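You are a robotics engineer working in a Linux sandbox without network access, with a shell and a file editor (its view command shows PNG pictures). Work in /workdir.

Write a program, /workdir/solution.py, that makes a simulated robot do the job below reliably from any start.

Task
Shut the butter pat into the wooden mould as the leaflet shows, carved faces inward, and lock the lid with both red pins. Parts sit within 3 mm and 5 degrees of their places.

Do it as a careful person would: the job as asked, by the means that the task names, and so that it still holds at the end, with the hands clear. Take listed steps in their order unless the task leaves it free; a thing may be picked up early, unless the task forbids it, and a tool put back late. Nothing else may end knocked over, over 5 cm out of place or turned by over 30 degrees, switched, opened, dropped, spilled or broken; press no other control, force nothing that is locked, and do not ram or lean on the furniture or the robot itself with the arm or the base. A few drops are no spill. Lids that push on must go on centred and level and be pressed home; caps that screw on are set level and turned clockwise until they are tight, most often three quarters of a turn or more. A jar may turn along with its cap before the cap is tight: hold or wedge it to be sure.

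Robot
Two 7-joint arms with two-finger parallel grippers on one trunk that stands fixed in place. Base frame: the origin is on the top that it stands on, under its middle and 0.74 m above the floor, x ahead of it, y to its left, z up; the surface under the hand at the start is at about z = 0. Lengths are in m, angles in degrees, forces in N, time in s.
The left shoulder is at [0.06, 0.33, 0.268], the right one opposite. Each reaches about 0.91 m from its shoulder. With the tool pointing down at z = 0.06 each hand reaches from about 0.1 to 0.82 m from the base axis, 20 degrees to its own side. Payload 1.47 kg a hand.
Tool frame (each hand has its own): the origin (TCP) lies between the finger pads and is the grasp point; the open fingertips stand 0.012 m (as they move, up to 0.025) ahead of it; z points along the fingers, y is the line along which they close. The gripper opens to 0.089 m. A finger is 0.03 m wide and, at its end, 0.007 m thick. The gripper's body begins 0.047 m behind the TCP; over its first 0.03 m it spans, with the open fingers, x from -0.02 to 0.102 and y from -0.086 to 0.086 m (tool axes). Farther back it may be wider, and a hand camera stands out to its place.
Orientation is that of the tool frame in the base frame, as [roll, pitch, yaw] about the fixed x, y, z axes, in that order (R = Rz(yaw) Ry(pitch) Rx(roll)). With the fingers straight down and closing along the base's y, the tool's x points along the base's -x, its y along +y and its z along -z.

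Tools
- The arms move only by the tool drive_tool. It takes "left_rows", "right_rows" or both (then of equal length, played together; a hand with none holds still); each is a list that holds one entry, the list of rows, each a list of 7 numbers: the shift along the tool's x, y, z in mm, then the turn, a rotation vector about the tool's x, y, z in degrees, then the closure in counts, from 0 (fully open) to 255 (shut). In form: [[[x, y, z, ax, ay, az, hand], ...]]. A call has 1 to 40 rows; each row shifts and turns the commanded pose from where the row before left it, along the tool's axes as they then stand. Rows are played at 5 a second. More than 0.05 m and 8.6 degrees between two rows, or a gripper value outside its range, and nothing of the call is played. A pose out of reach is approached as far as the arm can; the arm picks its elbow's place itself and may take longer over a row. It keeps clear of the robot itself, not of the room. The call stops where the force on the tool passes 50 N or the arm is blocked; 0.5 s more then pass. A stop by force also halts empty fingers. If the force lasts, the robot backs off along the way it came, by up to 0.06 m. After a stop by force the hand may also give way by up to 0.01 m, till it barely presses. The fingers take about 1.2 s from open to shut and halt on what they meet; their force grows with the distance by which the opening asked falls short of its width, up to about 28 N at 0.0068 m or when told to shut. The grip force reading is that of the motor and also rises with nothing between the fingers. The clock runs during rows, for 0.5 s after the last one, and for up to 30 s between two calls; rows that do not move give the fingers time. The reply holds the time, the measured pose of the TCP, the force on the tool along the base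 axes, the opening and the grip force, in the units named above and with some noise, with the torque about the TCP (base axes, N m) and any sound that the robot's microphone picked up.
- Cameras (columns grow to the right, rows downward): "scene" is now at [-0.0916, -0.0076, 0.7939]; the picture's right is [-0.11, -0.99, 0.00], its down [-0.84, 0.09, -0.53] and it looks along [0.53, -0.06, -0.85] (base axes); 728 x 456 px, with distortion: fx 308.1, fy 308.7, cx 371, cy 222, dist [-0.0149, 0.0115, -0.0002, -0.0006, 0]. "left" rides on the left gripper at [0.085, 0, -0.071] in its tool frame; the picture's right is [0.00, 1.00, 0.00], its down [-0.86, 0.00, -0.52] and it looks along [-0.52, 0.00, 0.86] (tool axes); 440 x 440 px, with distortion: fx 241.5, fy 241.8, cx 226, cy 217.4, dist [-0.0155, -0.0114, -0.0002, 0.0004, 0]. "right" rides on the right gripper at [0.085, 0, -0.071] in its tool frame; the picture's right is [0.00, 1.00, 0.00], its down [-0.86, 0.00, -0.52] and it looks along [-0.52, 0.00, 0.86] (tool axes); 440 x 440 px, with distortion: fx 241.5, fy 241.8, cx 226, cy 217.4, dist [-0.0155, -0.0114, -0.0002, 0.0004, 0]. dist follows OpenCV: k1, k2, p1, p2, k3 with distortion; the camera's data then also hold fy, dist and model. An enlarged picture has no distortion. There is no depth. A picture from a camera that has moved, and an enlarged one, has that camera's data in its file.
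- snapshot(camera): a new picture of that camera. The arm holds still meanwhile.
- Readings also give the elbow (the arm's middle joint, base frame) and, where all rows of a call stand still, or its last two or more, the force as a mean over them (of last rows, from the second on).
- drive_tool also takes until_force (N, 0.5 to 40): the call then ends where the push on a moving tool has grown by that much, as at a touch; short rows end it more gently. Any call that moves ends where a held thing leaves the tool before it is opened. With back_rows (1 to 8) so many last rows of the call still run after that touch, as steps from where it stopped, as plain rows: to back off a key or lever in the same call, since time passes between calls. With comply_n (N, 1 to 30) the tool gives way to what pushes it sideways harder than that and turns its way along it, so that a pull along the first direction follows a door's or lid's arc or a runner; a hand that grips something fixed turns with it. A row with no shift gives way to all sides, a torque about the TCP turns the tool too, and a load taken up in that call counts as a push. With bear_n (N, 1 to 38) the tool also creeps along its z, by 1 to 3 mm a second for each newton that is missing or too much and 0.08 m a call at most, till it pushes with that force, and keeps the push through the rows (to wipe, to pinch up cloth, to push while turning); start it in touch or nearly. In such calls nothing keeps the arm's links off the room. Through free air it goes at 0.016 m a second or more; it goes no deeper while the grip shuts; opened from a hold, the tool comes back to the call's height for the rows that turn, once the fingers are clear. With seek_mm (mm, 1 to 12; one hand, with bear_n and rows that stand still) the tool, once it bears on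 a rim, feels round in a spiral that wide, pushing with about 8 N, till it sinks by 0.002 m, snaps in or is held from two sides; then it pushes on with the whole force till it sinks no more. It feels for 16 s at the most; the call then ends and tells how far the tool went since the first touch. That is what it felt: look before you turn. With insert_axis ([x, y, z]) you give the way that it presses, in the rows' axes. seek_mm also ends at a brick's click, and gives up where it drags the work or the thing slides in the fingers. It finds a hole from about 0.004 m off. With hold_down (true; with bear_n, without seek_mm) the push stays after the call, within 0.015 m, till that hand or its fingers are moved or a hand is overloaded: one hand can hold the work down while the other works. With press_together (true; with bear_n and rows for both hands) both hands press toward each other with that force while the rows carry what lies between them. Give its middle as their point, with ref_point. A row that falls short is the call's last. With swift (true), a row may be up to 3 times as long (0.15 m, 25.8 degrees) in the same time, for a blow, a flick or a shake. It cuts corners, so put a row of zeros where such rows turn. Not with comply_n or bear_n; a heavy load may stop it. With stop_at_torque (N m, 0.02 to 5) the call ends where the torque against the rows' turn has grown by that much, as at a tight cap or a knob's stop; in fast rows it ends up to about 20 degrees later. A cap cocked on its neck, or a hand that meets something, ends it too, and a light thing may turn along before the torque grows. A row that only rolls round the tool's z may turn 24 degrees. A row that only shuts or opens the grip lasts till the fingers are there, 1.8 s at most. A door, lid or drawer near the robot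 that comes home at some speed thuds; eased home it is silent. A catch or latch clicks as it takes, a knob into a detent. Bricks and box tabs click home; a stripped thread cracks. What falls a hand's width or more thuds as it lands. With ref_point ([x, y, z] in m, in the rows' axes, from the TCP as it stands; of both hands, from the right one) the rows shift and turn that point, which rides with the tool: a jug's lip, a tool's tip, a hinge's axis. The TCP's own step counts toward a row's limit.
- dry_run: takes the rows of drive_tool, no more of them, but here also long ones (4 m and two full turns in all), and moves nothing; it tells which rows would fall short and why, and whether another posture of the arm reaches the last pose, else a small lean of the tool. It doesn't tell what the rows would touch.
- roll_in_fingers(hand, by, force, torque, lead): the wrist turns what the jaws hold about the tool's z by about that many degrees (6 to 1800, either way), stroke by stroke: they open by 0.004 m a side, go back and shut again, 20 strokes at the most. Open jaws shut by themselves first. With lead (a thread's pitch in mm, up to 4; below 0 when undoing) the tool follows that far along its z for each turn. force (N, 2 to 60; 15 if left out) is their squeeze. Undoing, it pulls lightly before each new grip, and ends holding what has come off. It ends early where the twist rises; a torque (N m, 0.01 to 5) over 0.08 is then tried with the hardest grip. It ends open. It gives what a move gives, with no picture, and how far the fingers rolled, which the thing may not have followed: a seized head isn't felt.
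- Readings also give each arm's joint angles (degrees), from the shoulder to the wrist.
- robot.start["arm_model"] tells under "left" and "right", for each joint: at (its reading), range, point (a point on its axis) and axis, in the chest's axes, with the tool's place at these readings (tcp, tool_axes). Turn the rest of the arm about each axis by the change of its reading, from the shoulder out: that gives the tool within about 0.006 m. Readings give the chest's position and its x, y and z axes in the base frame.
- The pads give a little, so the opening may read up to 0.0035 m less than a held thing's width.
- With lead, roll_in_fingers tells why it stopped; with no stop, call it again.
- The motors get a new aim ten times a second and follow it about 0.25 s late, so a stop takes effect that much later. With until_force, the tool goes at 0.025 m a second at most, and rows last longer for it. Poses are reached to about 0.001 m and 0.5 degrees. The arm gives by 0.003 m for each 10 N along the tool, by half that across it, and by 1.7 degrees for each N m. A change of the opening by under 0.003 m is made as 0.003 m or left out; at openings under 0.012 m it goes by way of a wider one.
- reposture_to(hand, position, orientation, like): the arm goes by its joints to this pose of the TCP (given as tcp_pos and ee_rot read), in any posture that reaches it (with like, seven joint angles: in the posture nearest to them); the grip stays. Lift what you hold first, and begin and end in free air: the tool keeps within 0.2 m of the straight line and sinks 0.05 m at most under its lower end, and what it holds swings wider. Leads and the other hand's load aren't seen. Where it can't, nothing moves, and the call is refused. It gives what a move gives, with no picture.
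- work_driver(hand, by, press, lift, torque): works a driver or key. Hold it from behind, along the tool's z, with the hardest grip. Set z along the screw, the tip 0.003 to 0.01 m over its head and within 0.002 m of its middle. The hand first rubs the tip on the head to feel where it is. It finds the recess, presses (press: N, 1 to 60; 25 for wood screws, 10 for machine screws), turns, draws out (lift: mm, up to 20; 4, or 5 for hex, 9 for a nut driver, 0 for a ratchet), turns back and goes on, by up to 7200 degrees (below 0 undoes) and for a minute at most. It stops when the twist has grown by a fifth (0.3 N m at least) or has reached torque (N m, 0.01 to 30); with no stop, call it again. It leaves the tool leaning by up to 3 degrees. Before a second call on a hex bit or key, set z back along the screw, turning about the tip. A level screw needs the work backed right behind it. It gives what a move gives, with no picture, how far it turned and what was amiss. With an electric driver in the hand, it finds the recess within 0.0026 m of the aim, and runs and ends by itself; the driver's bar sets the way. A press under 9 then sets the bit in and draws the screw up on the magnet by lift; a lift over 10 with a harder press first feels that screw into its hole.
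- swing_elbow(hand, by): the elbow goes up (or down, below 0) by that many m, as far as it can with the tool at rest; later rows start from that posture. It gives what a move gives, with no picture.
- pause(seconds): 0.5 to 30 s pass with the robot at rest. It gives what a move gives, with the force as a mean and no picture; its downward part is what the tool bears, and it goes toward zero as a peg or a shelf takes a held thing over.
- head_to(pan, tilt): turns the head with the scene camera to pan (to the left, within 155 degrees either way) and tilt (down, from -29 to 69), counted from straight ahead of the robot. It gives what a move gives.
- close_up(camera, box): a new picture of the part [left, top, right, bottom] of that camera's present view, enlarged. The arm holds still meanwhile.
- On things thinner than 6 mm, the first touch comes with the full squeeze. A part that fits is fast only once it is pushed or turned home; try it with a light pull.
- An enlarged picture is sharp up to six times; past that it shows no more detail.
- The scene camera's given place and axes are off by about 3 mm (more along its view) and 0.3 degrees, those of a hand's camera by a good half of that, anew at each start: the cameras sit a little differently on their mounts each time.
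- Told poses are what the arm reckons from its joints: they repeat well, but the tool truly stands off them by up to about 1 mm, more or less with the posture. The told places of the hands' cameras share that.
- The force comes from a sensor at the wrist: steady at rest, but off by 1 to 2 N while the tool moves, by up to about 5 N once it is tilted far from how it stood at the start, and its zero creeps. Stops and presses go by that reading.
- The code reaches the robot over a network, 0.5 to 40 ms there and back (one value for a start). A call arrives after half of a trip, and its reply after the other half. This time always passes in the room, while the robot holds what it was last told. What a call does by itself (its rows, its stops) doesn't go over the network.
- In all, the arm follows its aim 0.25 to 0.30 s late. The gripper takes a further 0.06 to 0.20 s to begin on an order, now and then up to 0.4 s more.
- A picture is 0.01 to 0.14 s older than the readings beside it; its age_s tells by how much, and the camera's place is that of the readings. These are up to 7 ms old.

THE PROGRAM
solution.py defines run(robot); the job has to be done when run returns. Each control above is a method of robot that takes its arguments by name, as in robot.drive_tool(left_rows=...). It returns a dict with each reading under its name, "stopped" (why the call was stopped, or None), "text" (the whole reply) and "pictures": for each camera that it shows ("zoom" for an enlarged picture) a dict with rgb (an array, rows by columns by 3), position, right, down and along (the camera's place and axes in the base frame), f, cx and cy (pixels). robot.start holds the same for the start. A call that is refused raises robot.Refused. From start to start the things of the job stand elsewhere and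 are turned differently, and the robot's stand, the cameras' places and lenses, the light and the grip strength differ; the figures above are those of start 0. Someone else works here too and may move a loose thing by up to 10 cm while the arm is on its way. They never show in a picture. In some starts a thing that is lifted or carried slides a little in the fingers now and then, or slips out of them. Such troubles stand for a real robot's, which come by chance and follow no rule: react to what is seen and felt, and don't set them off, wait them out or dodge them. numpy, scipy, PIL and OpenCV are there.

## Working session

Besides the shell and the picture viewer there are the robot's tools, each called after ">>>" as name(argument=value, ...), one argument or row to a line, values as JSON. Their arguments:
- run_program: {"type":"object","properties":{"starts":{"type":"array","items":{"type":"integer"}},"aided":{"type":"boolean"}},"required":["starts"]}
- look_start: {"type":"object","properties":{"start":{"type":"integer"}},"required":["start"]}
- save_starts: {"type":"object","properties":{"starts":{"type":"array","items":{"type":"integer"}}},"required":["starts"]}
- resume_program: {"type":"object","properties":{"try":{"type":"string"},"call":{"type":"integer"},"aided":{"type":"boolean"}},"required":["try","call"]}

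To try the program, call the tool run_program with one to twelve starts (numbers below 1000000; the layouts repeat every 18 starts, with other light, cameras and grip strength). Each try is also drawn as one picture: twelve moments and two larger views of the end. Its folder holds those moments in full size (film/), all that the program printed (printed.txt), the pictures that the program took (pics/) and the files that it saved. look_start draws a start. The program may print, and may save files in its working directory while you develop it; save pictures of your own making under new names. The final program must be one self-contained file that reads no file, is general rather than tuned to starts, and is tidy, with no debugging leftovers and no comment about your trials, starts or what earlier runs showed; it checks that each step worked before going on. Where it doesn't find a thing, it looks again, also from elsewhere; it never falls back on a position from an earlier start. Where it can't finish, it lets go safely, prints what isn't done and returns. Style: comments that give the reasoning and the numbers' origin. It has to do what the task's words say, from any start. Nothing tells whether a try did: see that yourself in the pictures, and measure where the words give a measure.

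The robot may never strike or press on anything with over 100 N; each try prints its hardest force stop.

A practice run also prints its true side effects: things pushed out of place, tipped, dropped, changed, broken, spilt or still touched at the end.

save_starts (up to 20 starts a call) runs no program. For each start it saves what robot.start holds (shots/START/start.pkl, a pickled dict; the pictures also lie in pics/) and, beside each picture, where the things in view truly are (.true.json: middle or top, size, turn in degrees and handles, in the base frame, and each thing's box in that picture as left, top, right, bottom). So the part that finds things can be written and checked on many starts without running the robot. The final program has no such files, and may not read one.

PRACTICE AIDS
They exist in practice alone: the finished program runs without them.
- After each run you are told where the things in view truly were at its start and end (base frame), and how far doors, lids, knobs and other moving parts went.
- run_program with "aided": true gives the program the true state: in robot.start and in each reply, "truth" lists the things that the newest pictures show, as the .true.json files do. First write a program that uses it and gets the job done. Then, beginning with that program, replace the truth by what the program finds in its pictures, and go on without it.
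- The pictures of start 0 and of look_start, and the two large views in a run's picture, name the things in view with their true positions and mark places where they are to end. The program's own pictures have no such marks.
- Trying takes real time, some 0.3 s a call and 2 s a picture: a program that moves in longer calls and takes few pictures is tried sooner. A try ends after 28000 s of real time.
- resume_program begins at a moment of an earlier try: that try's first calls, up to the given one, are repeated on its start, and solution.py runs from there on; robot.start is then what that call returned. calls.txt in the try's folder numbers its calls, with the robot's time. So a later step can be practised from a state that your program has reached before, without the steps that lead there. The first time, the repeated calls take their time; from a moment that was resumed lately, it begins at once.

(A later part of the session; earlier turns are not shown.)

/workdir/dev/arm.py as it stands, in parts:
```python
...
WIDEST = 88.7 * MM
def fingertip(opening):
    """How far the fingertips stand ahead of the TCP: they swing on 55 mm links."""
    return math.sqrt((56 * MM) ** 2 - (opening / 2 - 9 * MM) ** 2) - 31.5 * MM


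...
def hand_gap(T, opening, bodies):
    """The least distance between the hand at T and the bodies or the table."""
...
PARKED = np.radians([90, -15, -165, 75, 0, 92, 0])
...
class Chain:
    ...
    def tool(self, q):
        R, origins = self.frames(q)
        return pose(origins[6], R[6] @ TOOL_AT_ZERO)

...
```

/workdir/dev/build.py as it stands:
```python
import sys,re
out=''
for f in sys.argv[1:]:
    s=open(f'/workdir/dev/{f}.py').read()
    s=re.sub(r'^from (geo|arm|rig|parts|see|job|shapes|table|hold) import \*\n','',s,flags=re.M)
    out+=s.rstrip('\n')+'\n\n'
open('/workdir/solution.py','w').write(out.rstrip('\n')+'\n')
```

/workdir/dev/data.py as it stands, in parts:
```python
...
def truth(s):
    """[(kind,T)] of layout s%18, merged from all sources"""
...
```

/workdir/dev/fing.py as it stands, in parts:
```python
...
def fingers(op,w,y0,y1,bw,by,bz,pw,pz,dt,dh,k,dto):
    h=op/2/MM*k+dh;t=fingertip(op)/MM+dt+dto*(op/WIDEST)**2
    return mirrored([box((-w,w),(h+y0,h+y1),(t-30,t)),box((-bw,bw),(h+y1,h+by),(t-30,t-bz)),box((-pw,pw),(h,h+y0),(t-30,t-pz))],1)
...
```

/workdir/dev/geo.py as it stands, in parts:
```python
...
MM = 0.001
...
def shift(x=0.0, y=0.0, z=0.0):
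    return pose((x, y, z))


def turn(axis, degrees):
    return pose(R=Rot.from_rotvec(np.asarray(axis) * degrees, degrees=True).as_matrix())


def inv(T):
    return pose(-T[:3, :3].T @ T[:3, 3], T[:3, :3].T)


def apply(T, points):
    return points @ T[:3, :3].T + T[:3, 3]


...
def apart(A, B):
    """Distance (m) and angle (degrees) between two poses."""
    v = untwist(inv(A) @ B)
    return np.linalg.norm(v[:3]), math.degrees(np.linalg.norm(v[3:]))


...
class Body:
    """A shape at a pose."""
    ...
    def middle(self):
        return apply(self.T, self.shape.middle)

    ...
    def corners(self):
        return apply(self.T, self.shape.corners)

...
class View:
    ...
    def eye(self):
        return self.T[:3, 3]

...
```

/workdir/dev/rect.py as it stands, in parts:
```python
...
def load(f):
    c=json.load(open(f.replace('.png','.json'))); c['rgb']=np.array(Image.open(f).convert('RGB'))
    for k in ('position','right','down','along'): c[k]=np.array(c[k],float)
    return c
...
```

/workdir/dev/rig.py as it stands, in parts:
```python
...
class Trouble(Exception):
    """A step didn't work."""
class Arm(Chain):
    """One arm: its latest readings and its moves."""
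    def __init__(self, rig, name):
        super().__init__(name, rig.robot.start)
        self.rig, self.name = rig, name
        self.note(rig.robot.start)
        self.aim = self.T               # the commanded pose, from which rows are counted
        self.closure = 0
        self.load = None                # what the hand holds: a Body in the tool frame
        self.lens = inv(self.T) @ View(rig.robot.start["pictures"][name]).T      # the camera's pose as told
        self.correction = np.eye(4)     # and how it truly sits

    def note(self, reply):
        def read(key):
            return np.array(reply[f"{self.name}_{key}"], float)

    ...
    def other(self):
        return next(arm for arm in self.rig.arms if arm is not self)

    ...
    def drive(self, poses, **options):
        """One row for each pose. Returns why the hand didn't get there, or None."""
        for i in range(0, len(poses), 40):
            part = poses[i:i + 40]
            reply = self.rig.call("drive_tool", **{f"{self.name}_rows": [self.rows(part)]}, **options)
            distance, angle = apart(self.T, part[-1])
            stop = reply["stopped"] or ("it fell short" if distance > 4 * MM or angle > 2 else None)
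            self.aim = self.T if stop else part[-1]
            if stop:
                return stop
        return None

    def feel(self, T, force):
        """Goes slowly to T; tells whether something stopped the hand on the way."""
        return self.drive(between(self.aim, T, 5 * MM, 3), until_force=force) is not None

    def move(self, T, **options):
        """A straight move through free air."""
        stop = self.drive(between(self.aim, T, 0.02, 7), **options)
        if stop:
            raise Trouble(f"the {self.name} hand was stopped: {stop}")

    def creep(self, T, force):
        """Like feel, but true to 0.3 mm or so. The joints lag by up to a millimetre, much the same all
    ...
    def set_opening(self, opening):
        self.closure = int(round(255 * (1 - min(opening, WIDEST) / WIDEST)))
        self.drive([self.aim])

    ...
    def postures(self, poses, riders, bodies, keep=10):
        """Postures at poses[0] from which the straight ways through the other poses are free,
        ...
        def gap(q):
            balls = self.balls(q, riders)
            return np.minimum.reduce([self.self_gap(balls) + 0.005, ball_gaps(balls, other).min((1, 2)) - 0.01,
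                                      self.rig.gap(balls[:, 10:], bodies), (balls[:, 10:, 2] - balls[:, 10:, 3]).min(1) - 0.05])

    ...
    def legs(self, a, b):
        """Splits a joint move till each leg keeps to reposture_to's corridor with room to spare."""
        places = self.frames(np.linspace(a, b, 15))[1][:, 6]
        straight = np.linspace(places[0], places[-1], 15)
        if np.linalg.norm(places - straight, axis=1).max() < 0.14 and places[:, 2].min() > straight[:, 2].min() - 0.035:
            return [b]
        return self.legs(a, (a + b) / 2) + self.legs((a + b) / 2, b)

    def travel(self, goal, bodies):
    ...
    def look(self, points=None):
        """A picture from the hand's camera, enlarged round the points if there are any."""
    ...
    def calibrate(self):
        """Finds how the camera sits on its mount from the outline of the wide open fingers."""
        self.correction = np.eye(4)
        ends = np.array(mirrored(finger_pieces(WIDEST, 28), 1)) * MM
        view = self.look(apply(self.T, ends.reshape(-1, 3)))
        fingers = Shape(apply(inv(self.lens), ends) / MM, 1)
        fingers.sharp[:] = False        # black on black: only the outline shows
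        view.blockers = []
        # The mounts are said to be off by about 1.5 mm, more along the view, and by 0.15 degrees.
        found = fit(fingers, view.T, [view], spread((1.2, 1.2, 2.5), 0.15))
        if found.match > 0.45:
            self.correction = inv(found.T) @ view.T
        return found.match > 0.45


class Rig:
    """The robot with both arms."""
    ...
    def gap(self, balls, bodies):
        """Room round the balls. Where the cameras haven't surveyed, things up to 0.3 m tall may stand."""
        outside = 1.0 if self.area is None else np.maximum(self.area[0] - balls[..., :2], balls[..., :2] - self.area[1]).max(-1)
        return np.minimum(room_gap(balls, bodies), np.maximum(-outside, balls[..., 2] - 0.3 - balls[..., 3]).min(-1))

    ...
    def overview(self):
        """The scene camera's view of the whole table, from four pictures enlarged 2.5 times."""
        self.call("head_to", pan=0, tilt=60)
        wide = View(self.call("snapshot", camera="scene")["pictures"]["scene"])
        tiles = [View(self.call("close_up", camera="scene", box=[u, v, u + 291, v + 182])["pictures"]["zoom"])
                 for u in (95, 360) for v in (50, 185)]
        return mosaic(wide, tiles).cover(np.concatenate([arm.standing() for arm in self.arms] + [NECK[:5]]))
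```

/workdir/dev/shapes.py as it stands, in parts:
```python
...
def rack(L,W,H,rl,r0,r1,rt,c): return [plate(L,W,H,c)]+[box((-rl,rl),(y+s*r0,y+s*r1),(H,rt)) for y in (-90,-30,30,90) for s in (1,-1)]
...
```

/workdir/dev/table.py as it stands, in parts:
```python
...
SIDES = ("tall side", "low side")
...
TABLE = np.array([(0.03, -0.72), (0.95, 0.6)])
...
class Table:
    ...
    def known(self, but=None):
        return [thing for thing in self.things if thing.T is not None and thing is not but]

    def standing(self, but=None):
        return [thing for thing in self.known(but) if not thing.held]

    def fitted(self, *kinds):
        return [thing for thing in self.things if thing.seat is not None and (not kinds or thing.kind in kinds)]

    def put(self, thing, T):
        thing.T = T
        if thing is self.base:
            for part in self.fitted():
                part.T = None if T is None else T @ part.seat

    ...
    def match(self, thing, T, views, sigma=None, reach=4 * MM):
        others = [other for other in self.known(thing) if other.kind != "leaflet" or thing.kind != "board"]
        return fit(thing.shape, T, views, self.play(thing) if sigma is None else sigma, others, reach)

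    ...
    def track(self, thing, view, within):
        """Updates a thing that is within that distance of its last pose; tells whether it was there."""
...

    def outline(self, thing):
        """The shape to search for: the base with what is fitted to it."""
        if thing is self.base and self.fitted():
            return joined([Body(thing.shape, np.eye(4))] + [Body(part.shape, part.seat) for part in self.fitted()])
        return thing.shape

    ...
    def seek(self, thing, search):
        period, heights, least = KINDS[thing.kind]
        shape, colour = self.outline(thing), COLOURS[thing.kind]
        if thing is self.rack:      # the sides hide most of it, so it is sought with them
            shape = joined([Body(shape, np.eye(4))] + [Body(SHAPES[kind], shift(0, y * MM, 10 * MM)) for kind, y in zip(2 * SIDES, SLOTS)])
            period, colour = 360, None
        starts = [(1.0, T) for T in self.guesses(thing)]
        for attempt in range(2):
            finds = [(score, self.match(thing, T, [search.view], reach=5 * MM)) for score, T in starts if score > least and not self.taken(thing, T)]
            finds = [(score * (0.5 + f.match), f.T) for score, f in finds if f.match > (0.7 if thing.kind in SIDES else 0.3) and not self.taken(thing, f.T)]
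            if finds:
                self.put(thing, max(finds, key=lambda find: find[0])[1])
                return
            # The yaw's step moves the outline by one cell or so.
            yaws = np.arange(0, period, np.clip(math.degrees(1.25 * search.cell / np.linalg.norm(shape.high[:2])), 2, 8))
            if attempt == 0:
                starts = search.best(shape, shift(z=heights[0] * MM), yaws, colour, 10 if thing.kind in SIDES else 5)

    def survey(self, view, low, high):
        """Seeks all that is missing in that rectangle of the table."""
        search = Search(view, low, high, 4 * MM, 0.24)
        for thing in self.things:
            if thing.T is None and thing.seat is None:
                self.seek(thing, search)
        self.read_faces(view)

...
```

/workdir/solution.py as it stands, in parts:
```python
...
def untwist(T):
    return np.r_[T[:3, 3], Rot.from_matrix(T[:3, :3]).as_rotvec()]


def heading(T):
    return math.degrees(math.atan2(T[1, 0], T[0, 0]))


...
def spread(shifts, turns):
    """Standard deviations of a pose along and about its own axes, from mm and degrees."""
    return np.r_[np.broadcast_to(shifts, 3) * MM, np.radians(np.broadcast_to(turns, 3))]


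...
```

View /workdir/start0/pics/000_scene.png

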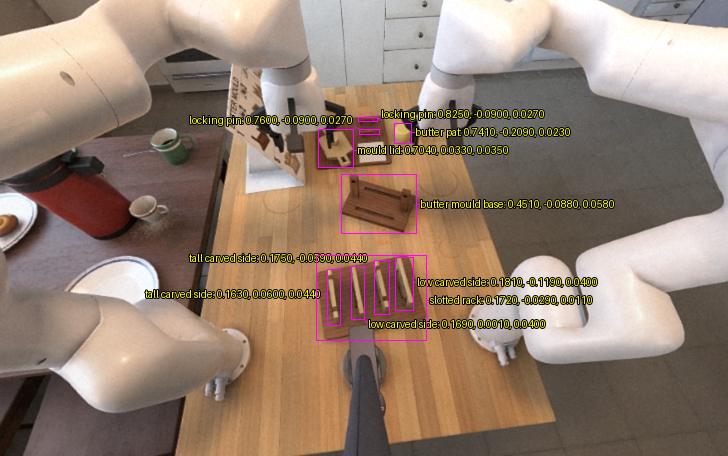

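```bash
cd /workdir; cat > dev/hold.py <<'EOF'
from rig import *
from table import *


# ---------------------------------------------------------------------------------------------
# How each part is held and where it goes
# ---------------------------------------------------------------------------------------------

# width: between the pads; open, release: the opening to come and to let go with;
# gates: how far from its seat the part first meets something, the tight one last (all mm).
Handling = collections.namedtuple("Handling", "width open release gates")
HANDLING = {"tall side": Handling(10, 30, 30, (8,)), "low side": Handling(10, 30, 18, (60, 29)),
            "butter": Handling(56, 78, 66, (60,)), "lid": Handling(30, 55, 55, (37,)), "pin": Handling(10, 20, 20, (50,))}
# Seats in the base's frame. A side's carved face is its +y face, so it looks at the middle.
SEATS = {"tall side": [turn(Z, a) @ shift(0, -40 * MM, 10 * MM) for a in (0, 180)],
         "low side": [turn(Z, a) @ shift(0, -40 * MM, 18 * MM) for a in (90, 270)],
         "butter": [turn(Z, a) @ shift(z=18 * MM) for a in range(0, 360, 45)],
         "lid": [turn(Z, a) @ shift(z=68 * MM) for a in (0, 180)],
         "pin": [shift(x * MM, 0, 95.9 * MM) @ turn(Z, a) for x in (78, -78) for a in (90, 270)]}
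# A pin goes in only till the pads (15.5 mm) are near the lid's ear (15 mm); it is pushed the rest.
PIN_SHORT = 32 * MM
CLEARANCE = 1.5 * MM        # between the hand and what it isn't to touch

# spin: a turn that leaves the thing as it is; tool: the hand's pose in the frame so turned.
Grasp = collections.namedtuple("Grasp", "cost spin tool")


def from_above(kind, height, yaw=0, lean=0, aside=0):
    """The hand's pose with the fingertips at that height (mm). It leans toward its camera,
    in the plane of the pads, and stands `aside` mm to the camera's side of the middle."""
    return turn(Z, yaw) @ shift(aside * MM, 0, height * MM) @ turn(X, 180) @ turn(Y, -lean) @ shift(z=-fingertip(HANDLING[kind].width * MM))


def grasps(kind):
    same = np.eye(4)
    if kind == "tall side":
        return [Grasp(abs(lean) / 10, same, from_above(kind, 43, yaw, lean)) for yaw in (0, 180) for lean in (0, 20, -20)]
    if kind == "low side":      # held upright, the finger's link meets the post before the side is down
        return [Grasp(cost, same, from_above(kind, 44, yaw, lean, aside))
                for yaw in (0, 180) for cost, lean, aside in ((0, 22, 8), (0.5, 0, 0), (2, -22, -8))]
    if kind == "butter":        # by its top, as there is no room for fingers in the mould
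        return [Grasp(abs(lean) / 10, turn(Z, yaw), from_above(kind, 36, 0, lean)) for yaw in range(0, 360, 30) for lean in (0, 15, -15, -30)]
    if kind == "lid":           # from across it the camera sees both ears
        return [Grasp(abs(lean) / 15 + (yaw % 180 == 0), same, from_above(kind, 33, yaw, lean))
                for yaw in (90, 270, 0, 180) for lean in (0, 15, -15, 30, -30)]
    # A pin is taken between its cradles; to reach a far one the hand rolls round it.
    return [Grasp(abs(roll) / 20, turn(Z, yaw) @ turn(X, roll), from_above(kind, -6)) for yaw in (0, 180) for roll in (0, 15, -15, 25, -25, 35, -35, 45, -45)]


def off_seat(kind, seat, distance):
    """The pose that far from the seat along the way in."""
    return seat @ shift(-distance) if kind == "pin" else shift(z=distance) @ seat


def over_seat(kind, seat):
    """Where the way in starts: 25 mm above the posts' tops."""
    T = off_seat(kind, seat, (HANDLING[kind].gates[0] + 10) * MM)
    return shift(z=0.14 - T[2, 3]) @ T


class Planner:
    """Chooses arm, grasp, seat and postures together, so that a part that is picked up can be fitted."""

    def __init__(self, rig, table):
        self.rig, self.table = rig, table

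    def free_seats(self, kind):
        return [seat for seat in SEATS[kind] if all(apart(seat, part.seat)[0] > 0.02 for part in self.table.fitted(kind))]

    def shortfall(self, kind, seat, tool):
        """How far from its seat the part has to be let go, for the opening hand to touch nothing."""
        base = self.table.base
        bodies = [Body(base.shape, np.eye(4))] + [Body(part.shape, part.seat) for part in self.table.fitted()]
        for distance in PIN_SHORT * (kind == "pin") + np.arange(0, 45) * MM:
            T = off_seat(kind, seat, distance) @ tool
            if all(hand_gap(T, opening * MM, bodies) > CLEARANCE for opening in (HANDLING[kind].width, HANDLING[kind].release)):
                return distance
        return None

    def deliveries(self, arm, thing, tool):
        """(cost, seat, posture over it) for each way to fit the thing when the hand is at `tool` on it."""
        kind, base, found = thing.kind, self.table.base, []
        riders, bodies = arm.riders(HANDLING[kind].release * MM, Body(thing.shape, inv(tool))), self.table.standing(thing)
        for seat in self.free_seats(kind):
            short = self.shortfall(kind, seat, tool)
            if short is None:
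                continue
            way = [over_seat(kind, seat), off_seat(kind, seat, (HANDLING[kind].gates[0] + 10) * MM), off_seat(kind, seat, short)]
            if kind == "pin":       # the hand draws back to push
                way.insert(2, off_seat(kind, seat, 0.095))
            poses = [base.T @ T @ tool for T in way]
            if all(hand_gap(T, HANDLING[kind].release * MM, [b for b in bodies if b is not base and b.seat is None]) > 5 * MM for T in poses):
                found += [(cost + short / (5 * MM), seat, q) for cost, q in arm.postures(poses, riders, bodies)]
        return found

    def reach(self, thing, grasp):
        """The hand's poses before, at and after the grasp."""
        T = thing.T @ grasp.spin @ grasp.tool
        return T @ shift(z=-0.08), T, shift(z=0.09) @ T

    def room(self, thing, grasp):
        """The least gap round the hand as it comes down on the thing and shuts."""
        T, handling, bodies = self.reach(thing, grasp)[1], HANDLING[thing.kind], self.table.standing(thing)
        return min(hand_gap(T @ shift(z=-back * MM), opening * MM, bodies)
                   for back, opening in ((0, handling.width), (0, handling.open), (25, handling.open), (50, handling.open)))

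    def fetch(self, things):
        """The best (thing, arm, grasp, posture to start from)."""
        kind, best, least, fits = things[0].kind, None, np.inf, {}
        for grasp, thing in sorted(itertools.product(grasps(kind), things), key=lambda pair: pair[0].cost):
            room = self.room(thing, grasp)
            floor = grasp.cost + max(0, 8 * MM - room) / (2 * MM)
            for arm in self.rig.arms if room > CLEARANCE else ():
                key = arm.name, grasp.tool.tobytes()
                if floor + min((cost for cost, _, _ in fits.get(key, [(0, 0, 0)])), default=np.inf) >= least:
                    continue
                picks = arm.postures(self.reach(thing, grasp), arm.riders(HANDLING[kind].open * MM), self.table.standing(thing))
                if picks and key not in fits:
                    fits[key] = self.deliveries(arm, thing, grasp.tool)
                for (pick, q), (fit_in, _, goal) in itertools.product(picks, fits.get(key, ())):
                    cost = floor + pick + fit_in + 0.3 * np.linalg.norm(goal - q) + 0.1 * np.linalg.norm(arm.q - q)
                    if cost < least:
                        best, least = (thing, arm, grasp, q), cost
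        if best is None:
            raise Trouble(f"no hand can take the {kind} to its place")
        return best

    def viewpoint(self, point, azimuths, distance):
        """The best (arm, posture) for a hand's camera to look at the point from one of the azimuths, 30 degrees off plumb."""
        found = []
        for arm, azimuth, slant in itertools.product(self.rig.arms, azimuths, (30, 40)):
            # The fingers fill the lower part of the picture, so the point is put 8 degrees above its middle.
            camera = shift(*point) @ turn(Z, azimuth + 90) @ turn(X, 180 + slant) @ shift(z=-distance) @ turn(X, -8)
            for spin in (0, 90, -90, 180):
                T = camera @ turn(Z, spin) @ inv(arm.lens)
                riders, bodies = arm.riders(WIDEST), self.table.standing()
                if T[2, 2] < -0.6 and self.rig.gap(np.c_[apply(T, riders[:, :3]), riders[:, 3]], bodies) > 0.03:
                    found += [(cost + 0.2 * np.linalg.norm(arm.q - q) + (slant > 30) + abs(spin) / 90, arm, q) for cost, q in arm.postures([T], riders, bodies, 4)]
        return min(found, key=lambda f: f[0])[1:] if found else None
EOF
cat > dev/p2.py <<'EOF'
from data import *; from hold import *
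class Fake:
    def __init__(s,n): s.start=pickle.load(open(f'/workdir/shots/{n}/start.pkl','rb'))
def setup(s):
    rig=Rig(Fake(s));tb=Table()
    for k,T in truth(s):
        t=next(t for t in tb.things if t.kind==k and t.T is None);t.T=T@turn(Z,180) if k in SIDES else T;t.faced=True
    for a in rig.arms: a.q=PARKED;a.T=a.tool(PARKED)
    pts=np.concatenate([t.corners for t in tb.known()]+[[a.shoulder for a in rig.arms]])[:,:2]
    rig.area=pts.min(0)-.05,pts.max(0)+.05
    return rig,tb
if __name__=='__main__':
  for s in map(int,sys.argv[1:]):
    rig,tb=setup(s);P=Planner(rig,tb);line=''
    for k in ['tall side']*2+['low side']*2+['butter','lid','pin','pin']:
        t0=time.time()
        try:
            th,arm,g,q=P.fetch([t for t in tb.things if t.kind==k and t.seat is None])
            pc=arm.postures(P.reach(th,g),arm.riders(.03),tb.standing(th))[0][0];room=P.room(th,g)
            c,seat,goal=min(P.deliveries(arm,th,g.tool),key=lambda d:d[0]+.3*np.linalg.norm(d[2]-q))
            sh=P.shortfall(k,seat,g.tool)
            line+=f' {k[:3]}:{arm.name[0]} g{g.cost:.1f} r{room*1000:.0f} p{pc:.1f} d{c-sh/.005:.1f} s{sh*1000:.0f} {time.time()-t0:.0f}s|'
            th.seat=seat;th.T=tb.base.T@seat;arm.q=goal
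        except Trouble as e:
            line+=f' {k[:3]}:FAIL|';th=next(t for t in tb.things if t.kind==k and t.seat is None);th.seat=P.free_seats(k)[0];th.T=tb.base.T@th.seat
    print(s,line,flush=True)
EOF
cd dev; (python3 p2.py 0 1 2 3 4 5 6 7 8 > /tmp/a.txt 2>&1 &  python3 p2.py 9 10 11 12 13 14 15 16 17 > /tmp/b.txt 2>&1; wait); cat /tmp/a.txt /tmp/b.txt
```

```text
0  tal:l g0.0 r20 p0.4 d0.1 s0 1s| tal:r g0.0 r20 p0.5 d0.1 s0 0s| low:r g0.0 r20 p0.0 d0.0 s0 1s| low:l g0.0 r20 p0.0 d0.1 s0 1s| but:r g0.0 r20 p1.5 d0.0 s26 5s| lid:l g1.0 r20 p0.3 d0.0 s0 1s| pin:r g0.8 r4 p0.4 d0.0 s32 1s| pin:r g1.2 r4 p1.7 d0.3 s33 1s|
1  tal:l g0.0 r20 p0.7 d0.5 s0 1s| tal:r g2.0 r20 p0.0 d0.0 s0 1s| low:r g0.0 r20 p0.5 d0.1 s0 1s| low:l g0.5 r20 p5.3 d1.0 s15 0s| but:l g0.0 r20 p0.0 d1.1 s26 9s| lid:l g1.0 r20 p0.0 d0.0 s0 2s| pin:l g0.0 r4 p0.1 d0.4 s33 2s| pin:l g1.2 r4 p0.5 d0.4 s32 1s|
2  tal:l g0.0 r20 p0.3 d1.5 s0 1s| tal:l g0.0 r20 p0.9 d1.1 s0 1s| low:r g0.0 r20 p0.3 d0.3 s0 1s| low:r g0.0 r20 p0.6 d0.0 s0 1s| but:l g0.0 r20 p0.0 d0.7 s26 9s| lid:r g1.0 r20 p0.1 d0.0 s0 2s| pin:l g0.0 r4 p0.0 d0.4 s33 2s| pin:l g0.0 r4 p0.0 d2.1 s33 2s|
3  tal:l g0.0 r20 p0.3 d0.9 s0 2s| tal:l g0.0 r20 p0.7 d1.0 s0 1s| low:l g0.0 r20 p0.0 d0.3 s0 1s| low:l g0.0 r20 p1.3 d0.7 s0 1s| but:l g0.0 r20 p0.1 d0.8 s26 10s| lid:r g0.0 r20 p0.7 d0.0 s0 2s| pin:l g0.0 r4 p0.0 d0.1 s33 2s| pin:l g0.0 r4 p0.1 d1.0 s32 1s|
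4  tal:r g0.0 r20 p0.5 d0.3 s0 1s| tal:r g0.0 r20 p1.1 d0.0 s0 1s| low:l g0.0 r20 p0.0 d0.0 s0 2s| low:r g0.0 r20 p0.0 d0.5 s0 1s| but:r g0.0 r20 p1.4 d0.0 s26 4s| lid:l g2.0 r20 p0.0 d0.0 s0 1s| pin:r g0.8 r4 p0.4 d0.0 s33 1s| pin:r g1.2 r4 p1.7 d0.3 s33 0s|
5  tal:l g0.0 r20 p0.2 d0.9 s0 1s| tal:l g0.0 r20 p0.9 d1.4 s0 1s| low:r g0.0 r20 p0.0 d0.0 s0 1s| low:l g0.0 r20 p1.1 d0.9 s0 1s| but:r g0.0 r20 p0.8 d0.1 s26 9s| lid:r g1.0 r20 p0.1 d0.0 s0 2s| pin:l g0.0 r4 p0.0 d0.7 s33 2s| pin:l g0.0 r4 p0.0 d2.1 s33 1s|
6  tal:r g0.0 r20 p0.4 d0.1 s0 1s| tal:l g0.0 r20 p0.4 d0.0 s0 0s| low:l g0.0 r20 p0.0 d0.0 s0 0s| low:l g0.0 r20 p0.0 d0.0 s0 0s| but:r g0.0 r20 p1.6 d0.0 s26 5s| lid:l g1.0 r20 p0.3 d0.0 s0 1s| pin:r g1.2 r4 p0.0 d0.0 s33 1s| pin:r g1.8 r2 p0.7 d0.0 s33 1s|
7  tal:l g0.0 r20 p0.3 d0.2 s0 1s| tal:r g2.0 r20 p0.1 d0.0 s0 1s| low:r g0.0 r20 p0.1 d0.1 s0 1s| low:l g0.0 r20 p0.8 d0.1 s0 1s| but:l g0.0 r20 p0.0 d0.4 s26 8s| lid:l g0.0 r20 p0.3 d0.2 s0 2s| pin:l g0.0 r4 p0.0 d0.0 s33 1s| pin:l g0.0 r4 p0.0 d0.7 s33 1s|
8  tal:r g0.0 r20 p0.4 d0.1 s0 1s| tal:l g0.0 r20 p0.4 d0.5 s0 1s| low:r g0.0 r20 p0.0 d0.0 s0 1s| low:l g0.0 r20 p0.0 d0.0 s0 1s| but:r g0.0 r20 p0.0 d0.0 s26 5s| lid:l g0.0 r20 p0.7 d0.0 s0 2s| pin:r g1.2 r4 p0.0 d0.0 s32 1s| pin:r g1.8 r2 p0.7 d0.3 s32 0s|
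9  tal:l g0.0 r20 p0.5 d0.5 s0 1s| tal:r g2.0 r20 p0.1 d0.0 s0 1s| low:r g0.0 r20 p0.6 d0.0 s0 1s| low:r g0.0 r20 p0.7 d0.6 s0 1s| but:l g0.0 r20 p0.7 d1.0 s26 11s| lid:r g0.0 r20 p0.7 d0.0 s0 2s| pin:l g0.0 r4 p0.0 d0.1 s33 2s| pin:l g0.0 r4 p0.0 d0.6 s33 1s|
10  tal:l g0.0 r20 p0.3 d0.6 s0 1s| tal:l g0.0 r20 p1.0 d0.8 s0 1s| low:r g0.0 r20 p0.0 d0.4 s0 1s| low:r g0.0 r20 p1.2 d0.0 s0 1s| but:l g1.5 r20 p0.3 d0.0 s30 10s| lid:r g1.0 r20 p0.0 d0.0 s0 2s| pin:l g0.0 r4 p0.0 d0.0 s33 1s| pin:l g0.0 r4 p0.0 d0.9 s33 1s|
11  tal:r g0.0 r20 p0.0 d0.0 s0 1s| tal:l g0.0 r20 p0.2 d0.0 s0 0s| low:r g0.0 r20 p0.0 d0.0 s0 1s| low:l g0.0 r20 p0.0 d0.0 s0 1s| but:r g0.0 r20 p0.5 d0.0 s26 6s| lid:l g0.0 r20 p0.5 d0.0 s0 1s| pin:r g0.8 r4 p0.4 d0.0 s32 2s| pin:r g1.2 r4 p1.7 d0.0 s32 1s|
12  tal:l g0.0 r20 p0.7 d0.8 s0 1s| tal:r g2.0 r20 p0.0 d0.0 s0 1s| low:r g0.0 r20 p0.3 d0.0 s0 1s| low:l g0.0 r20 p3.9 d0.0 s0 0s| but:l g0.0 r20 p0.3 d0.8 s26 9s| lid:r g1.0 r20 p0.3 d0.0 s0 1s| pin:l g0.0 r4 p0.0 d0.5 s33 1s| pin:l g0.8 r4 p0.5 d1.6 s32 1s|
13  tal:l g0.0 r20 p0.0 d0.0 s0 1s| tal:r g0.0 r20 p0.0 d0.8 s0 1s| low:r g0.0 r20 p0.0 d0.0 s0 1s| low:l g0.0 r20 p0.1 d0.0 s0 1s| but:r g0.0 r20 p1.7 d1.0 s26 6s| lid:r g1.0 r20 p0.0 d0.3 s0 2s| pin:r g0.0 r4 p0.2 d0.2 s33 1s| pin:r g0.0 r4 p0.8 d0.9 s33 1s|
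14  tal:r g0.0 r20 p0.5 d0.0 s0 1s| tal:l g0.0 r20 p0.4 d0.9 s0 1s| low:r g0.0 r20 p0.0 d0.0 s0 1s| low:l g0.0 r20 p0.0 d0.0 s0 1s| but:r g0.0 r20 p0.2 d0.0 s26 6s| lid:l g0.0 r20 p0.7 d0.0 s0 2s| pin:r g0.8 r4 p0.4 d0.3 s32 1s| pin:r g1.2 r4 p1.7 d0.6 s32 1s|
15  tal:l g0.0 r20 p0.3 d0.8 s0 2s| tal:l g0.0 r20 p1.0 d0.8 s0 1s| low:r g0.0 r20 p0.1 d0.0 s0 1s| low:r g0.0 r16 p0.0 d1.8 s0 1s| but:l g0.0 r20 p0.0 d0.8 s26 10s| lid:r g0.0 r20 p0.1 d0.0 s0 1s| pin:l g0.0 r4 p0.0 d0.6 s32 3s| pin:l g0.0 r4 p0.0 d1.7 s33 1s|
16  tal:l g0.0 r20 p0.2 d0.7 s0 0s| tal:l g0.0 r20 p0.9 d0.8 s0 1s| low:r g0.0 r20 p0.0 d0.1 s0 1s| low:r g0.0 r20 p0.5 d0.0 s0 0s| but:l g0.0 r20 p0.0 d0.9 s26 9s| lid:r g1.0 r20 p0.1 d0.0 s0 2s| pin:l g0.0 r4 p0.0 d0.0 s33 2s| pin:l g0.0 r4 p0.1 d0.9 s32 1s|
17  tal:l g0.0 r20 p0.4 d0.0 s0 2s| tal:r g0.0 r20 p0.0 d1.1 s0 1s| low:l g0.0 r20 p0.0 d0.0 s0 1s| low:l g0.0 r10 p0.6 d0.4 s0 1s| but:r g1.5 r20 p2.1 d0.9 s30 6s| lid:r g0.0 r20 p0.9 d1.0 s0 2s| pin:r g0.0 r4 p1.1 d0.8 s33 1s| pin:r g0.0 r4 p2.2 d0.4 s33 1s|
```

```bash
cd /workdir; cat > dev/job.py <<'EOF'
from hold import *


# ---------------------------------------------------------------------------------------------
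# The job
# ---------------------------------------------------------------------------------------------

ORDER = ("tall side", "tall side", "low side", "low side", "butter", "lid", "pin", "pin")      # as on the leaflet
TOUCH = 3.5         # N: just above the 2 N by which the force reading is off in a move


class Job:
    def __init__(self, robot):
        self.rig, self.table = Rig(robot), Table()
        self.planner = Planner(self.rig, self.table)

    # ----- getting about and finding things

    def go(self, arm, posture):
        """Moves one arm; the other gets out of the way first."""
        for mover, goal in ((arm.other, PARKED), (arm, posture)):
            mover.travel(goal, self.table.standing())

    def prepare(self):
        for arm in self.rig.arms:       # above all that may stand on the table
            arm.move(shift(z=max(0, 0.37 - arm.T[2, 3])) @ arm.T)
            arm.calibrate()
        self.survey()

    def survey(self):
        """Seeks anew, with the scene camera, whatever isn't where it was."""
        for arm in sorted(self.rig.arms, key=lambda arm: abs(arm.q - PARKED).max()):
            arm.travel(PARKED, self.table.standing())
        view = self.rig.overview()
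        self.table.forget_moved(view)
        self.table.survey(view, *TABLE)
        places = np.concatenate([thing.corners for thing in self.table.standing()] + [[arm.shoulder for arm in self.rig.arms]])
        self.rig.area = places[:, :2].min(0) - 0.05, places[:, :2].max(0) + 0.05

    def inspect(self, point, azimuths, distance):
        """Brings a hand's camera over the point; gives that arm, or None if none gets there."""
        found = self.planner.viewpoint(point, azimuths, distance)
        if found is None:
            return None
        self.go(*found)
        return found[0]

    def search(self, kind):
        """Looks for a thing that the scene camera doesn't show: from close by, round the board and the rack first."""
        table = self.table
        spots = [thing.middle for thing in (table.board, table.rack, table.base) if thing.T is not None]
        grid = [np.array([x, y, 0]) for x in np.arange(TABLE[0, 0] + 0.1, TABLE[1, 0], 0.25) for y in np.arange(TABLE[0, 1] + 0.1, TABLE[1, 1], 0.25)]
        for spot in spots + sorted(grid, key=lambda p: min((np.linalg.norm(p - s) for s in spots), default=0)):
            arm = self.inspect(spot, range(0, 360, 45), 0.36)
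            if arm:
                table.survey(arm.look(), spot[:2] - 0.22, spot[:2] + 0.22)
            if table.loose(kind):
                return
        raise Trouble(f"the {kind} is nowhere to be seen")

    def read_faces(self, side):
        """Looks at a side's faces from a slant, first from the robot's side of it."""
        for azimuths in ((90, 270), (90,), (270,)):
            arm = self.inspect(side.middle, heading(side.T) + np.array(azimuths), 0.27)
            if arm:
                self.table.sort_sides(arm.look(np.concatenate([thing.corners for thing in self.table.loose(*SIDES)])))
            if side.faced:
                return
        raise Trouble(f"the carved face of a {side.kind} can't be told")

    def find(self, kind):
        """The loose things of that kind, once at least one is known."""
        for seek in (self.survey, lambda: self.search(kind)):
            if not self.table.loose(kind):
                seek()
        while unread := [side for side in self.table.loose(kind) if not side.faced]:
            self.read_faces(unread[0])
        return self.table.loose(kind)

    # ----- taking a part

    def approach(self, kind):
        """Brings a hand over a thing of that kind, which its camera then shows to lie just below."""
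        table = self.table
        for _ in range(4):
            thing, arm, grasp, posture = self.planner.fetch(self.find(kind))
            if not arm.calibrated:
                arm.calibrate()
            arm.set_opening(HANDLING[kind].open * MM)
            self.go(arm, posture)
            planned = thing.T
            if not table.track_around(thing, arm.look()):
                self.survey()
                continue
            table.track(thing, arm.look(thing.corners), 0.02)
            if apart(planned, thing.T)[0] < 0.025 and self.planner.room(thing, grasp) > CLEARANCE / 2:
                return thing, arm, grasp
        raise Trouble(f"the {kind} isn't where it was seen")

    def pick(self, kind):
        thing, arm, grasp = self.approach(kind)
        before, at, after = self.planner.reach(thing, grasp)
        width = HANDLING[kind].width * MM
        arm.move(before @ shift(z=0.025))
        if arm.feel(at, TOUCH + 1):
            raise Trouble(f"the hand met something over the {kind}")
        arm.set_opening(width - 1.2 * MM if kind == "butter" else 0)
        print(f"closed {arm.opening*1000:.1f} {arm.squeeze}")
        if abs(arm.opening - width) > 4 * MM:
            raise Trouble(f"the fingers missed the {kind}")
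        thing.held, arm.load = True, Body(thing.shape, inv(grasp.tool))
        arm.feel(shift(z=0.015) @ at, 15)
        arm.move(after)
        return thing, arm

    # ----- fitting it

    def sight(self, arm, thing, close):
        """Measures the base and the held thing in the same pictures, so that the camera's errors cancel."""
        table, base = self.table, self.table.base
        thing.T = arm.T @ arm.load.T
        views = [arm.look(np.r_[base.corners, thing.corners])]
        if not table.track(base, views[0], 0.02):
            return False
        if close:
            ends = [thing.shape.corners[side * thing.shape.corners[:, 0] > thing.shape.high[0] - 0.022] for side in (1, -1)]
            for end in ends if thing.kind != "butter" else [thing.shape.corners]:
                points = apply(thing.T, end)
                views.append(arm.look(np.r_[points, apply(self.goal, end)]))
            table.put(base, table.match(base, base.T, views, reach=1.5 * MM).T)
        # The pads hold it centred and square between them; along them it may have slid.
        round_ = thing.kind in ("lid", "butter")
        play = spread((3, 0.3, 3), (1, 4, 4) if round_ else (0.3, 4, 0.3)).reshape(2, 3)
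        sigma = np.sqrt(play ** 2 @ arm.load.T[:3, :3] ** 2).ravel()
        if thing.kind in ("pin", "butter"):
            sigma[3 if thing.kind == "pin" else 5] = 1e-4
        found = table.match(thing, thing.T, views, sigma)
        if found.match < 0.5:
            raise Trouble(f"the {thing.kind} doesn't lie in the fingers as it did")
        thing.T, arm.load.T = found.T, inv(arm.T) @ found.T
        return True

    def bring(self, arm, thing):
        """Carries the thing over a seat, which is returned."""
        for _ in range(3):
            if self.table.base.T is None:
                raise Trouble("the base is nowhere to be seen")
            options = self.planner.deliveries(arm, thing, inv(arm.load.T))
            if not options:
                raise Trouble(f"the {arm.name} hand can't take the {thing.kind} to its place")
            _, seat, posture = min(options, key=lambda option: option[0] + 0.3 * np.linalg.norm(option[2] - arm.q))
            self.go(arm, posture)
            planned = self.table.base.T
            if not self.sight(arm, thing, False):
                self.survey()
            elif apart(planned, self.table.base.T)[0] < 0.025:
                return seat
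        raise Trouble("the base isn't where it was seen")

    def fit_in(self, arm, thing, seat):
        kind, base = thing.kind, self.table.base
        gates = np.array(HANDLING[kind].gates) * MM
        short = self.planner.shortfall(kind, seat, inv(arm.load.T))

        def hand(distance, aside=(0, 0, 0)):
            return base.T @ off_seat(kind, seat @ shift(*aside), distance) @ inv(arm.load.T)

        def left():
            """How far the thing still is from its seat."""
            error = (inv(base.T @ seat) @ arm.T @ arm.load.T)[:3, 3]
            return -error[0] if kind == "pin" else error[2]

        arm.move(base.T @ over_seat(kind, seat) @ inv(arm.load.T))
        arm.move(hand(gates[0] + 12 * MM), until_force=8)
        for k, gate in enumerate(gates):
            arm.feel(hand(gate + 10 * MM), TOUCH)
            self.goal = base.T @ off_seat(kind, seat, gate)
            if not self.sight(arm, thing, True):
                raise Trouble("the base isn't where it was seen")
            arm.feel(hand(gate + 7 * MM), TOUCH)
            stopped = arm.creep(hand(max(short, gate - 5 * MM)), TOUCH)
            print(f"gate {gate} stopped {stopped} left {left()*1000:.1f} force {arm.force}")
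            if stopped:
                raise Trouble(f"the {kind} caught on an edge")
        stopped = arm.feel(hand(short if short else -1.5 * MM), TOUCH + 1)
        print(f"end stopped {stopped} left {left()*1000:.1f} short {short} force {arm.force}")
        if left() > short + 2 * MM:
            raise Trouble(f"the {kind} didn't go in")
        arm.set_opening(HANDLING[kind].release * MM)
        tool = inv(arm.load.T)
        thing.held, arm.load, thing.T = False, None, base.T @ seat
        if kind == "pin":
            self.push_pin(arm, base.T @ seat, tool)
        arm.feel(shift(z=0.02) @ arm.aim, 8)
        arm.move(shift(z=0.06) @ arm.aim)

    def push_pin(self, arm, seat, tool):
        """Pushes the pin home with the edge of the shut fingers. Its tail sags till the ear bears it, so
        the fingers rise as they push: dragged downward, it would jam in the hole like a drawer."""
        def hand(back, below):
            return seat @ shift(-(35 + 15.5 + back) * MM, 0, -below * MM) @ from_above("pin", -6)

        arm.feel(hand(40, 0), TOUCH)
        arm.set_opening(0)
        arm.feel(hand(37, 9), TOUCH)
        stopped = arm.feel(hand(6, 1), TOUCH) or arm.creep(hand(0, 0), TOUCH)
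        print(f"push stopped {stopped} force {arm.force}")
        arm.feel(arm.aim @ shift(-5 * MM), TOUCH + 2)

    def check(self, arm, thing, seat):
        """Whether the thing that the hand has just left sits within 2 mm and 3 degrees of its seat."""
        table, base = self.table, self.table.base
        views = [arm.look(base.corners), arm.look(thing.corners)]
        if not table.track(base, views[0], 0.02):
            raise Trouble("the base isn't where it was seen")
        table.put(base, table.match(base, base.T, views, reach=1.5 * MM).T)
        sigma = spread((3, 3, 1), (2, 2, 2))
        if thing.kind in ("pin", "butter"):
            sigma[3 if thing.kind == "pin" else 5] = 1e-4
        found = table.match(thing, base.T @ seat, views, sigma)
        distance, angle = apart(base.T @ seat, found.T)
        print(f"check {thing.kind} match {found.match:.2f} err {untwist(inv(base.T @ seat) @ found.T) * [1e3,1e3,1e3,57,57,57]}")
        if found.match < 0.5 or distance > 2.5 * MM or angle > 3:
            raise Trouble(f"the {thing.kind} doesn't sit right")
        thing.seat, thing.T = inv(base.T) @ found.T, found.T

    def do(self, kind):
        thing, arm = self.pick(kind)
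        seat = self.bring(arm, thing)
        self.fit_in(arm, thing, seat)
        self.check(arm, thing, seat)


def run(robot):
    job = Job(robot)
    try:
        job.prepare()
        for kind in ORDER:
            job.do(kind)
        job.survey()
    except Trouble as trouble:
        print("Not done:", trouble)
EOF
python3 - <<'EOF'
import re
p='/workdir/dev/table.py';s=open(p).read()
s=s.replace('''    def fitted(self, *kinds):''','''    def loose(self, *kinds):
        return [thing for thing in self.standing() if thing.kind in kinds and thing.seat is None]

    def fitted(self, *kinds):''')
s=s.replace('''    def outline(self, thing):''','''    def track_around(self, thing, view):
        """Updates a thing and its neighbours; tells whether it, and the rack that holds it, were there."""
        near = [other for other in self.standing() if other.seat is None and other is not self.leaflet
                and np.linalg.norm(other.middle - thing.middle) < other.shape.radius + 0.06]
        there = {other: self.track(other, view, 0.02) for other in near}
        return there[thing] and (thing.kind not in SIDES or there.get(self.rack, True))

    def outline(self, thing):''')
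s=s.replace('''    def survey(self, view, low, high):''','''    def forget_moved(self, view):
        """Drops the poses of things that the view should show, but doesn't show there."""
        finds = {thing: self.match(thing, thing.T, [view], reach=6 * MM) for thing in self.standing() if thing.seat is None}
        for thing, found in finds.items():
            if found.seen > 0.15 and (found.match < 0.55 or apart(found.T, thing.T)[0] > 0.012):
                self.put(thing, None)
                thing.faced = thing.kind not in SIDES

    def survey(self, view, low, high):''')
s=s.replace('''        if thing is self.rack:      # the sides''','''        if thing is self.base and self.fitted():
            period = 360
        if thing is self.rack:      # the sides''')
s+='''
    def sort_sides(self, view):
        """From a slant, tall and low sides can be told apart, and their faces read."""
        if self.rack.T is not None:
            before = self.rack.T
            self.track(self.rack, view, 0.02)
            for side in self.loose(*SIDES):
                if not side.faced:
                    side.T = self.rack.T @ inv(before) @ side.T
        unread = [side for side in self.loose(*SIDES) if not side.faced]
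        places = [side.T for side in unread]

        def merit(order):
            for side, T in zip(unread, order):
                side.T = T
            return sum(self.match(side, side.T, [view]).match for side in unread)

        talls = sum(side.kind == SIDES[0] for side in unread)
        orders = [[places[i] for i in chosen + tuple(set(range(len(places))) - set(chosen))]
                  for chosen in itertools.combinations(range(len(places)), talls)]
        merit(max(orders, key=merit))
        self.read_faces(view)
'''
open(p,'w').write(s)
p='/workdir/dev/rig.py';s=open(p).read()
s=s.replace('''        self.correction = np.eye(4)     # and how it truly sits
''','''        self.correction = np.eye(4)     # and how it truly sits
        self.calibrated = False
''')
s=s.replace('''        self.correction = np.eye(4)
        ends =''','''        self.set_opening(WIDEST)
        ends =''')
s=s.replace('''        if found.match > 0.45:
            self.correction = inv(found.T) @ view.T
        return found.match > 0.45
''','''        if found.match > 0.45:
            self.correction, self.calibrated = inv(found.T) @ view.T, True
''')
s=s.replace('''        self.closure = int(round(255 * (1 - min(opening, WIDEST) / WIDEST)))
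        self.drive([self.aim])''','''        closure = int(round(255 * (1 - opening / WIDEST)))
        if closure != self.closure:
            self.closure = closure
            self.drive([self.aim])''')
open(p,'w').write(s)
EOF
cat > dev/dbg.py <<'EOF'
from job import *


import os, pickle, time, traceback
np.set_printoptions(precision=2, suppress=True, linewidth=200)
_LOG = open("log.txt", "w"); _N = [0]; _EV = []; _JOB = []; _T0 = time.time(); _CLOCK = [0]
_print = print
def _log(*a):
    _LOG.write(f"[{_N[0]} {_CLOCK[0]:.0f}s] " + " ".join(map(str, a)) + "\n"); _LOG.flush()
def print(*a):
    _log("PRINT", *a)
    if str(a[0]).startswith(("Not done", "!", "Done")): _print(f"[{_N[0]}]", *a)
def _p(T): return "None" if T is None else f"({T[0,3]*1e3:.1f},{T[1,3]*1e3:.1f},{T[2,3]*1e3:.1f} y{heading(T):.1f} t{math.degrees(math.acos(min(1,abs(T[2,2])))):.1f})"
def _state():
    j = _JOB[0]
    return dict(things=[{k: v for k, v in vars(t).items() if k != "shape"} for t in j.table.things], area=j.rig.area,
                arms=[dict(T=a.T, q=a.q, aim=a.aim, opening=a.opening, closure=a.closure, correction=a.correction, calibrated=a.calibrated, load=a.load and a.load.T) for a in j.rig.arms])
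_call = Rig.call
def _logged_call(self, control, **k):
    r = _call(self, control, **k); _N[0] += 1; _CLOCK[0] = r.get("clock", _CLOCK[0])
    name = k.get("hand") or k.get("camera") or ("left" if "left_rows" in k else "right")
    a = next((a for a in self.arms if a.name == name), None)
    if control in ("drive_tool", "reposture_to", "pause"):
        rows = k.get(name + "_rows", [[]])[0]
        _log("   ", control[:5], name[0], len(rows), _p(a.T), f"F{a.force} o{a.opening*1e3:.1f} g{a.squeeze}", r["stopped"] or "", {x: y for x, y in r.items() if x in ("sound", "sounds", "heard") and y} or "")
        if r["stopped"] or "thud" in r["text"] or "heard" in r["text"]: _log("TEXT", r["text"][:400].replace("\n", " | "))
    return r
Rig.call = _logged_call
_match = Table.match
def _logged_match(self, thing, T, views, *a, **k):
    f = _match(self, thing, T, views, *a, **k)
    _EV.append(dict(n=_N[0], views=[getattr(v, "n", None) for v in views], i=self.things.index(thing), T0=T, T=f.T, match=f.match, seen=f.seen, state=_state()))
    if getattr(views[0], "n", None): _log("  fit", thing.kind, f"m{f.match:.2f} s{f.seen:.2f}", _p(f.T), untwist(inv(T) @ f.T) * [1e3, 1e3, 1e3, 57.3, 57.3, 57.3])
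    return f
Table.match = _logged_match
_look = Arm.look
def _logged_look(self, *a):
    v = _look(self, *a); v.n = (_N[0], self.name); return v
Arm.look = _logged_look
def _wrap(name, f):
    def g(self, *a, **k):
        _log("==", name, *[getattr(x, "kind", getattr(x, "name", x if isinstance(x, (str, bool)) else "")) for x in a])
        if name in ("do", "fit_in", "check", "bring"): _STATES[_N[0]] = _state()
        try: r = f(self, *a, **k)
        except Trouble as e:
            _log("TROUBLE in", name, e); raise
        if name in ("survey", "search", "read_faces"):
            for t in self.table.things: _log("     ", t.kind, _p(t.T), "" if t.faced else "unfaced", "" if t.seat is None else "fitted")
        return r
    return g
_STATES = {}
for _name, _f in list(vars(Job).items()):
    if callable(_f) and not _name.startswith("_") and not isinstance(_f, staticmethod): setattr(Job, _name, _wrap(_name, _f))
_init = Job.__init__
def _job_init(self, robot):
    _init(self, robot); _JOB.append(self)
Job.__init__ = _job_init
_run = run
def run(robot):
    try: _run(robot)
    except Exception:
        _log(traceback.format_exc()); _print(traceback.format_exc()[-600:])
    finally:
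        _log("real time", time.time() - _T0, "cpu", time.process_time())
        pickle.dump(dict(events=_EV, states=_STATES, last=_state(), start={k: v for k, v in robot.start.items()}), open("log.pkl", "wb"))
EOF
cat > dev/b.sh <<'EOF'
#!/bin/bash
cd /workdir; python3 dev/build.py geo parts see table arm rig hold job $@; python3 -m py_compile solution.py && wc -l solution.py
EOF
chmod +x dev/b.sh; dev/b.sh dbg
```

```text
1600 solution.py
```

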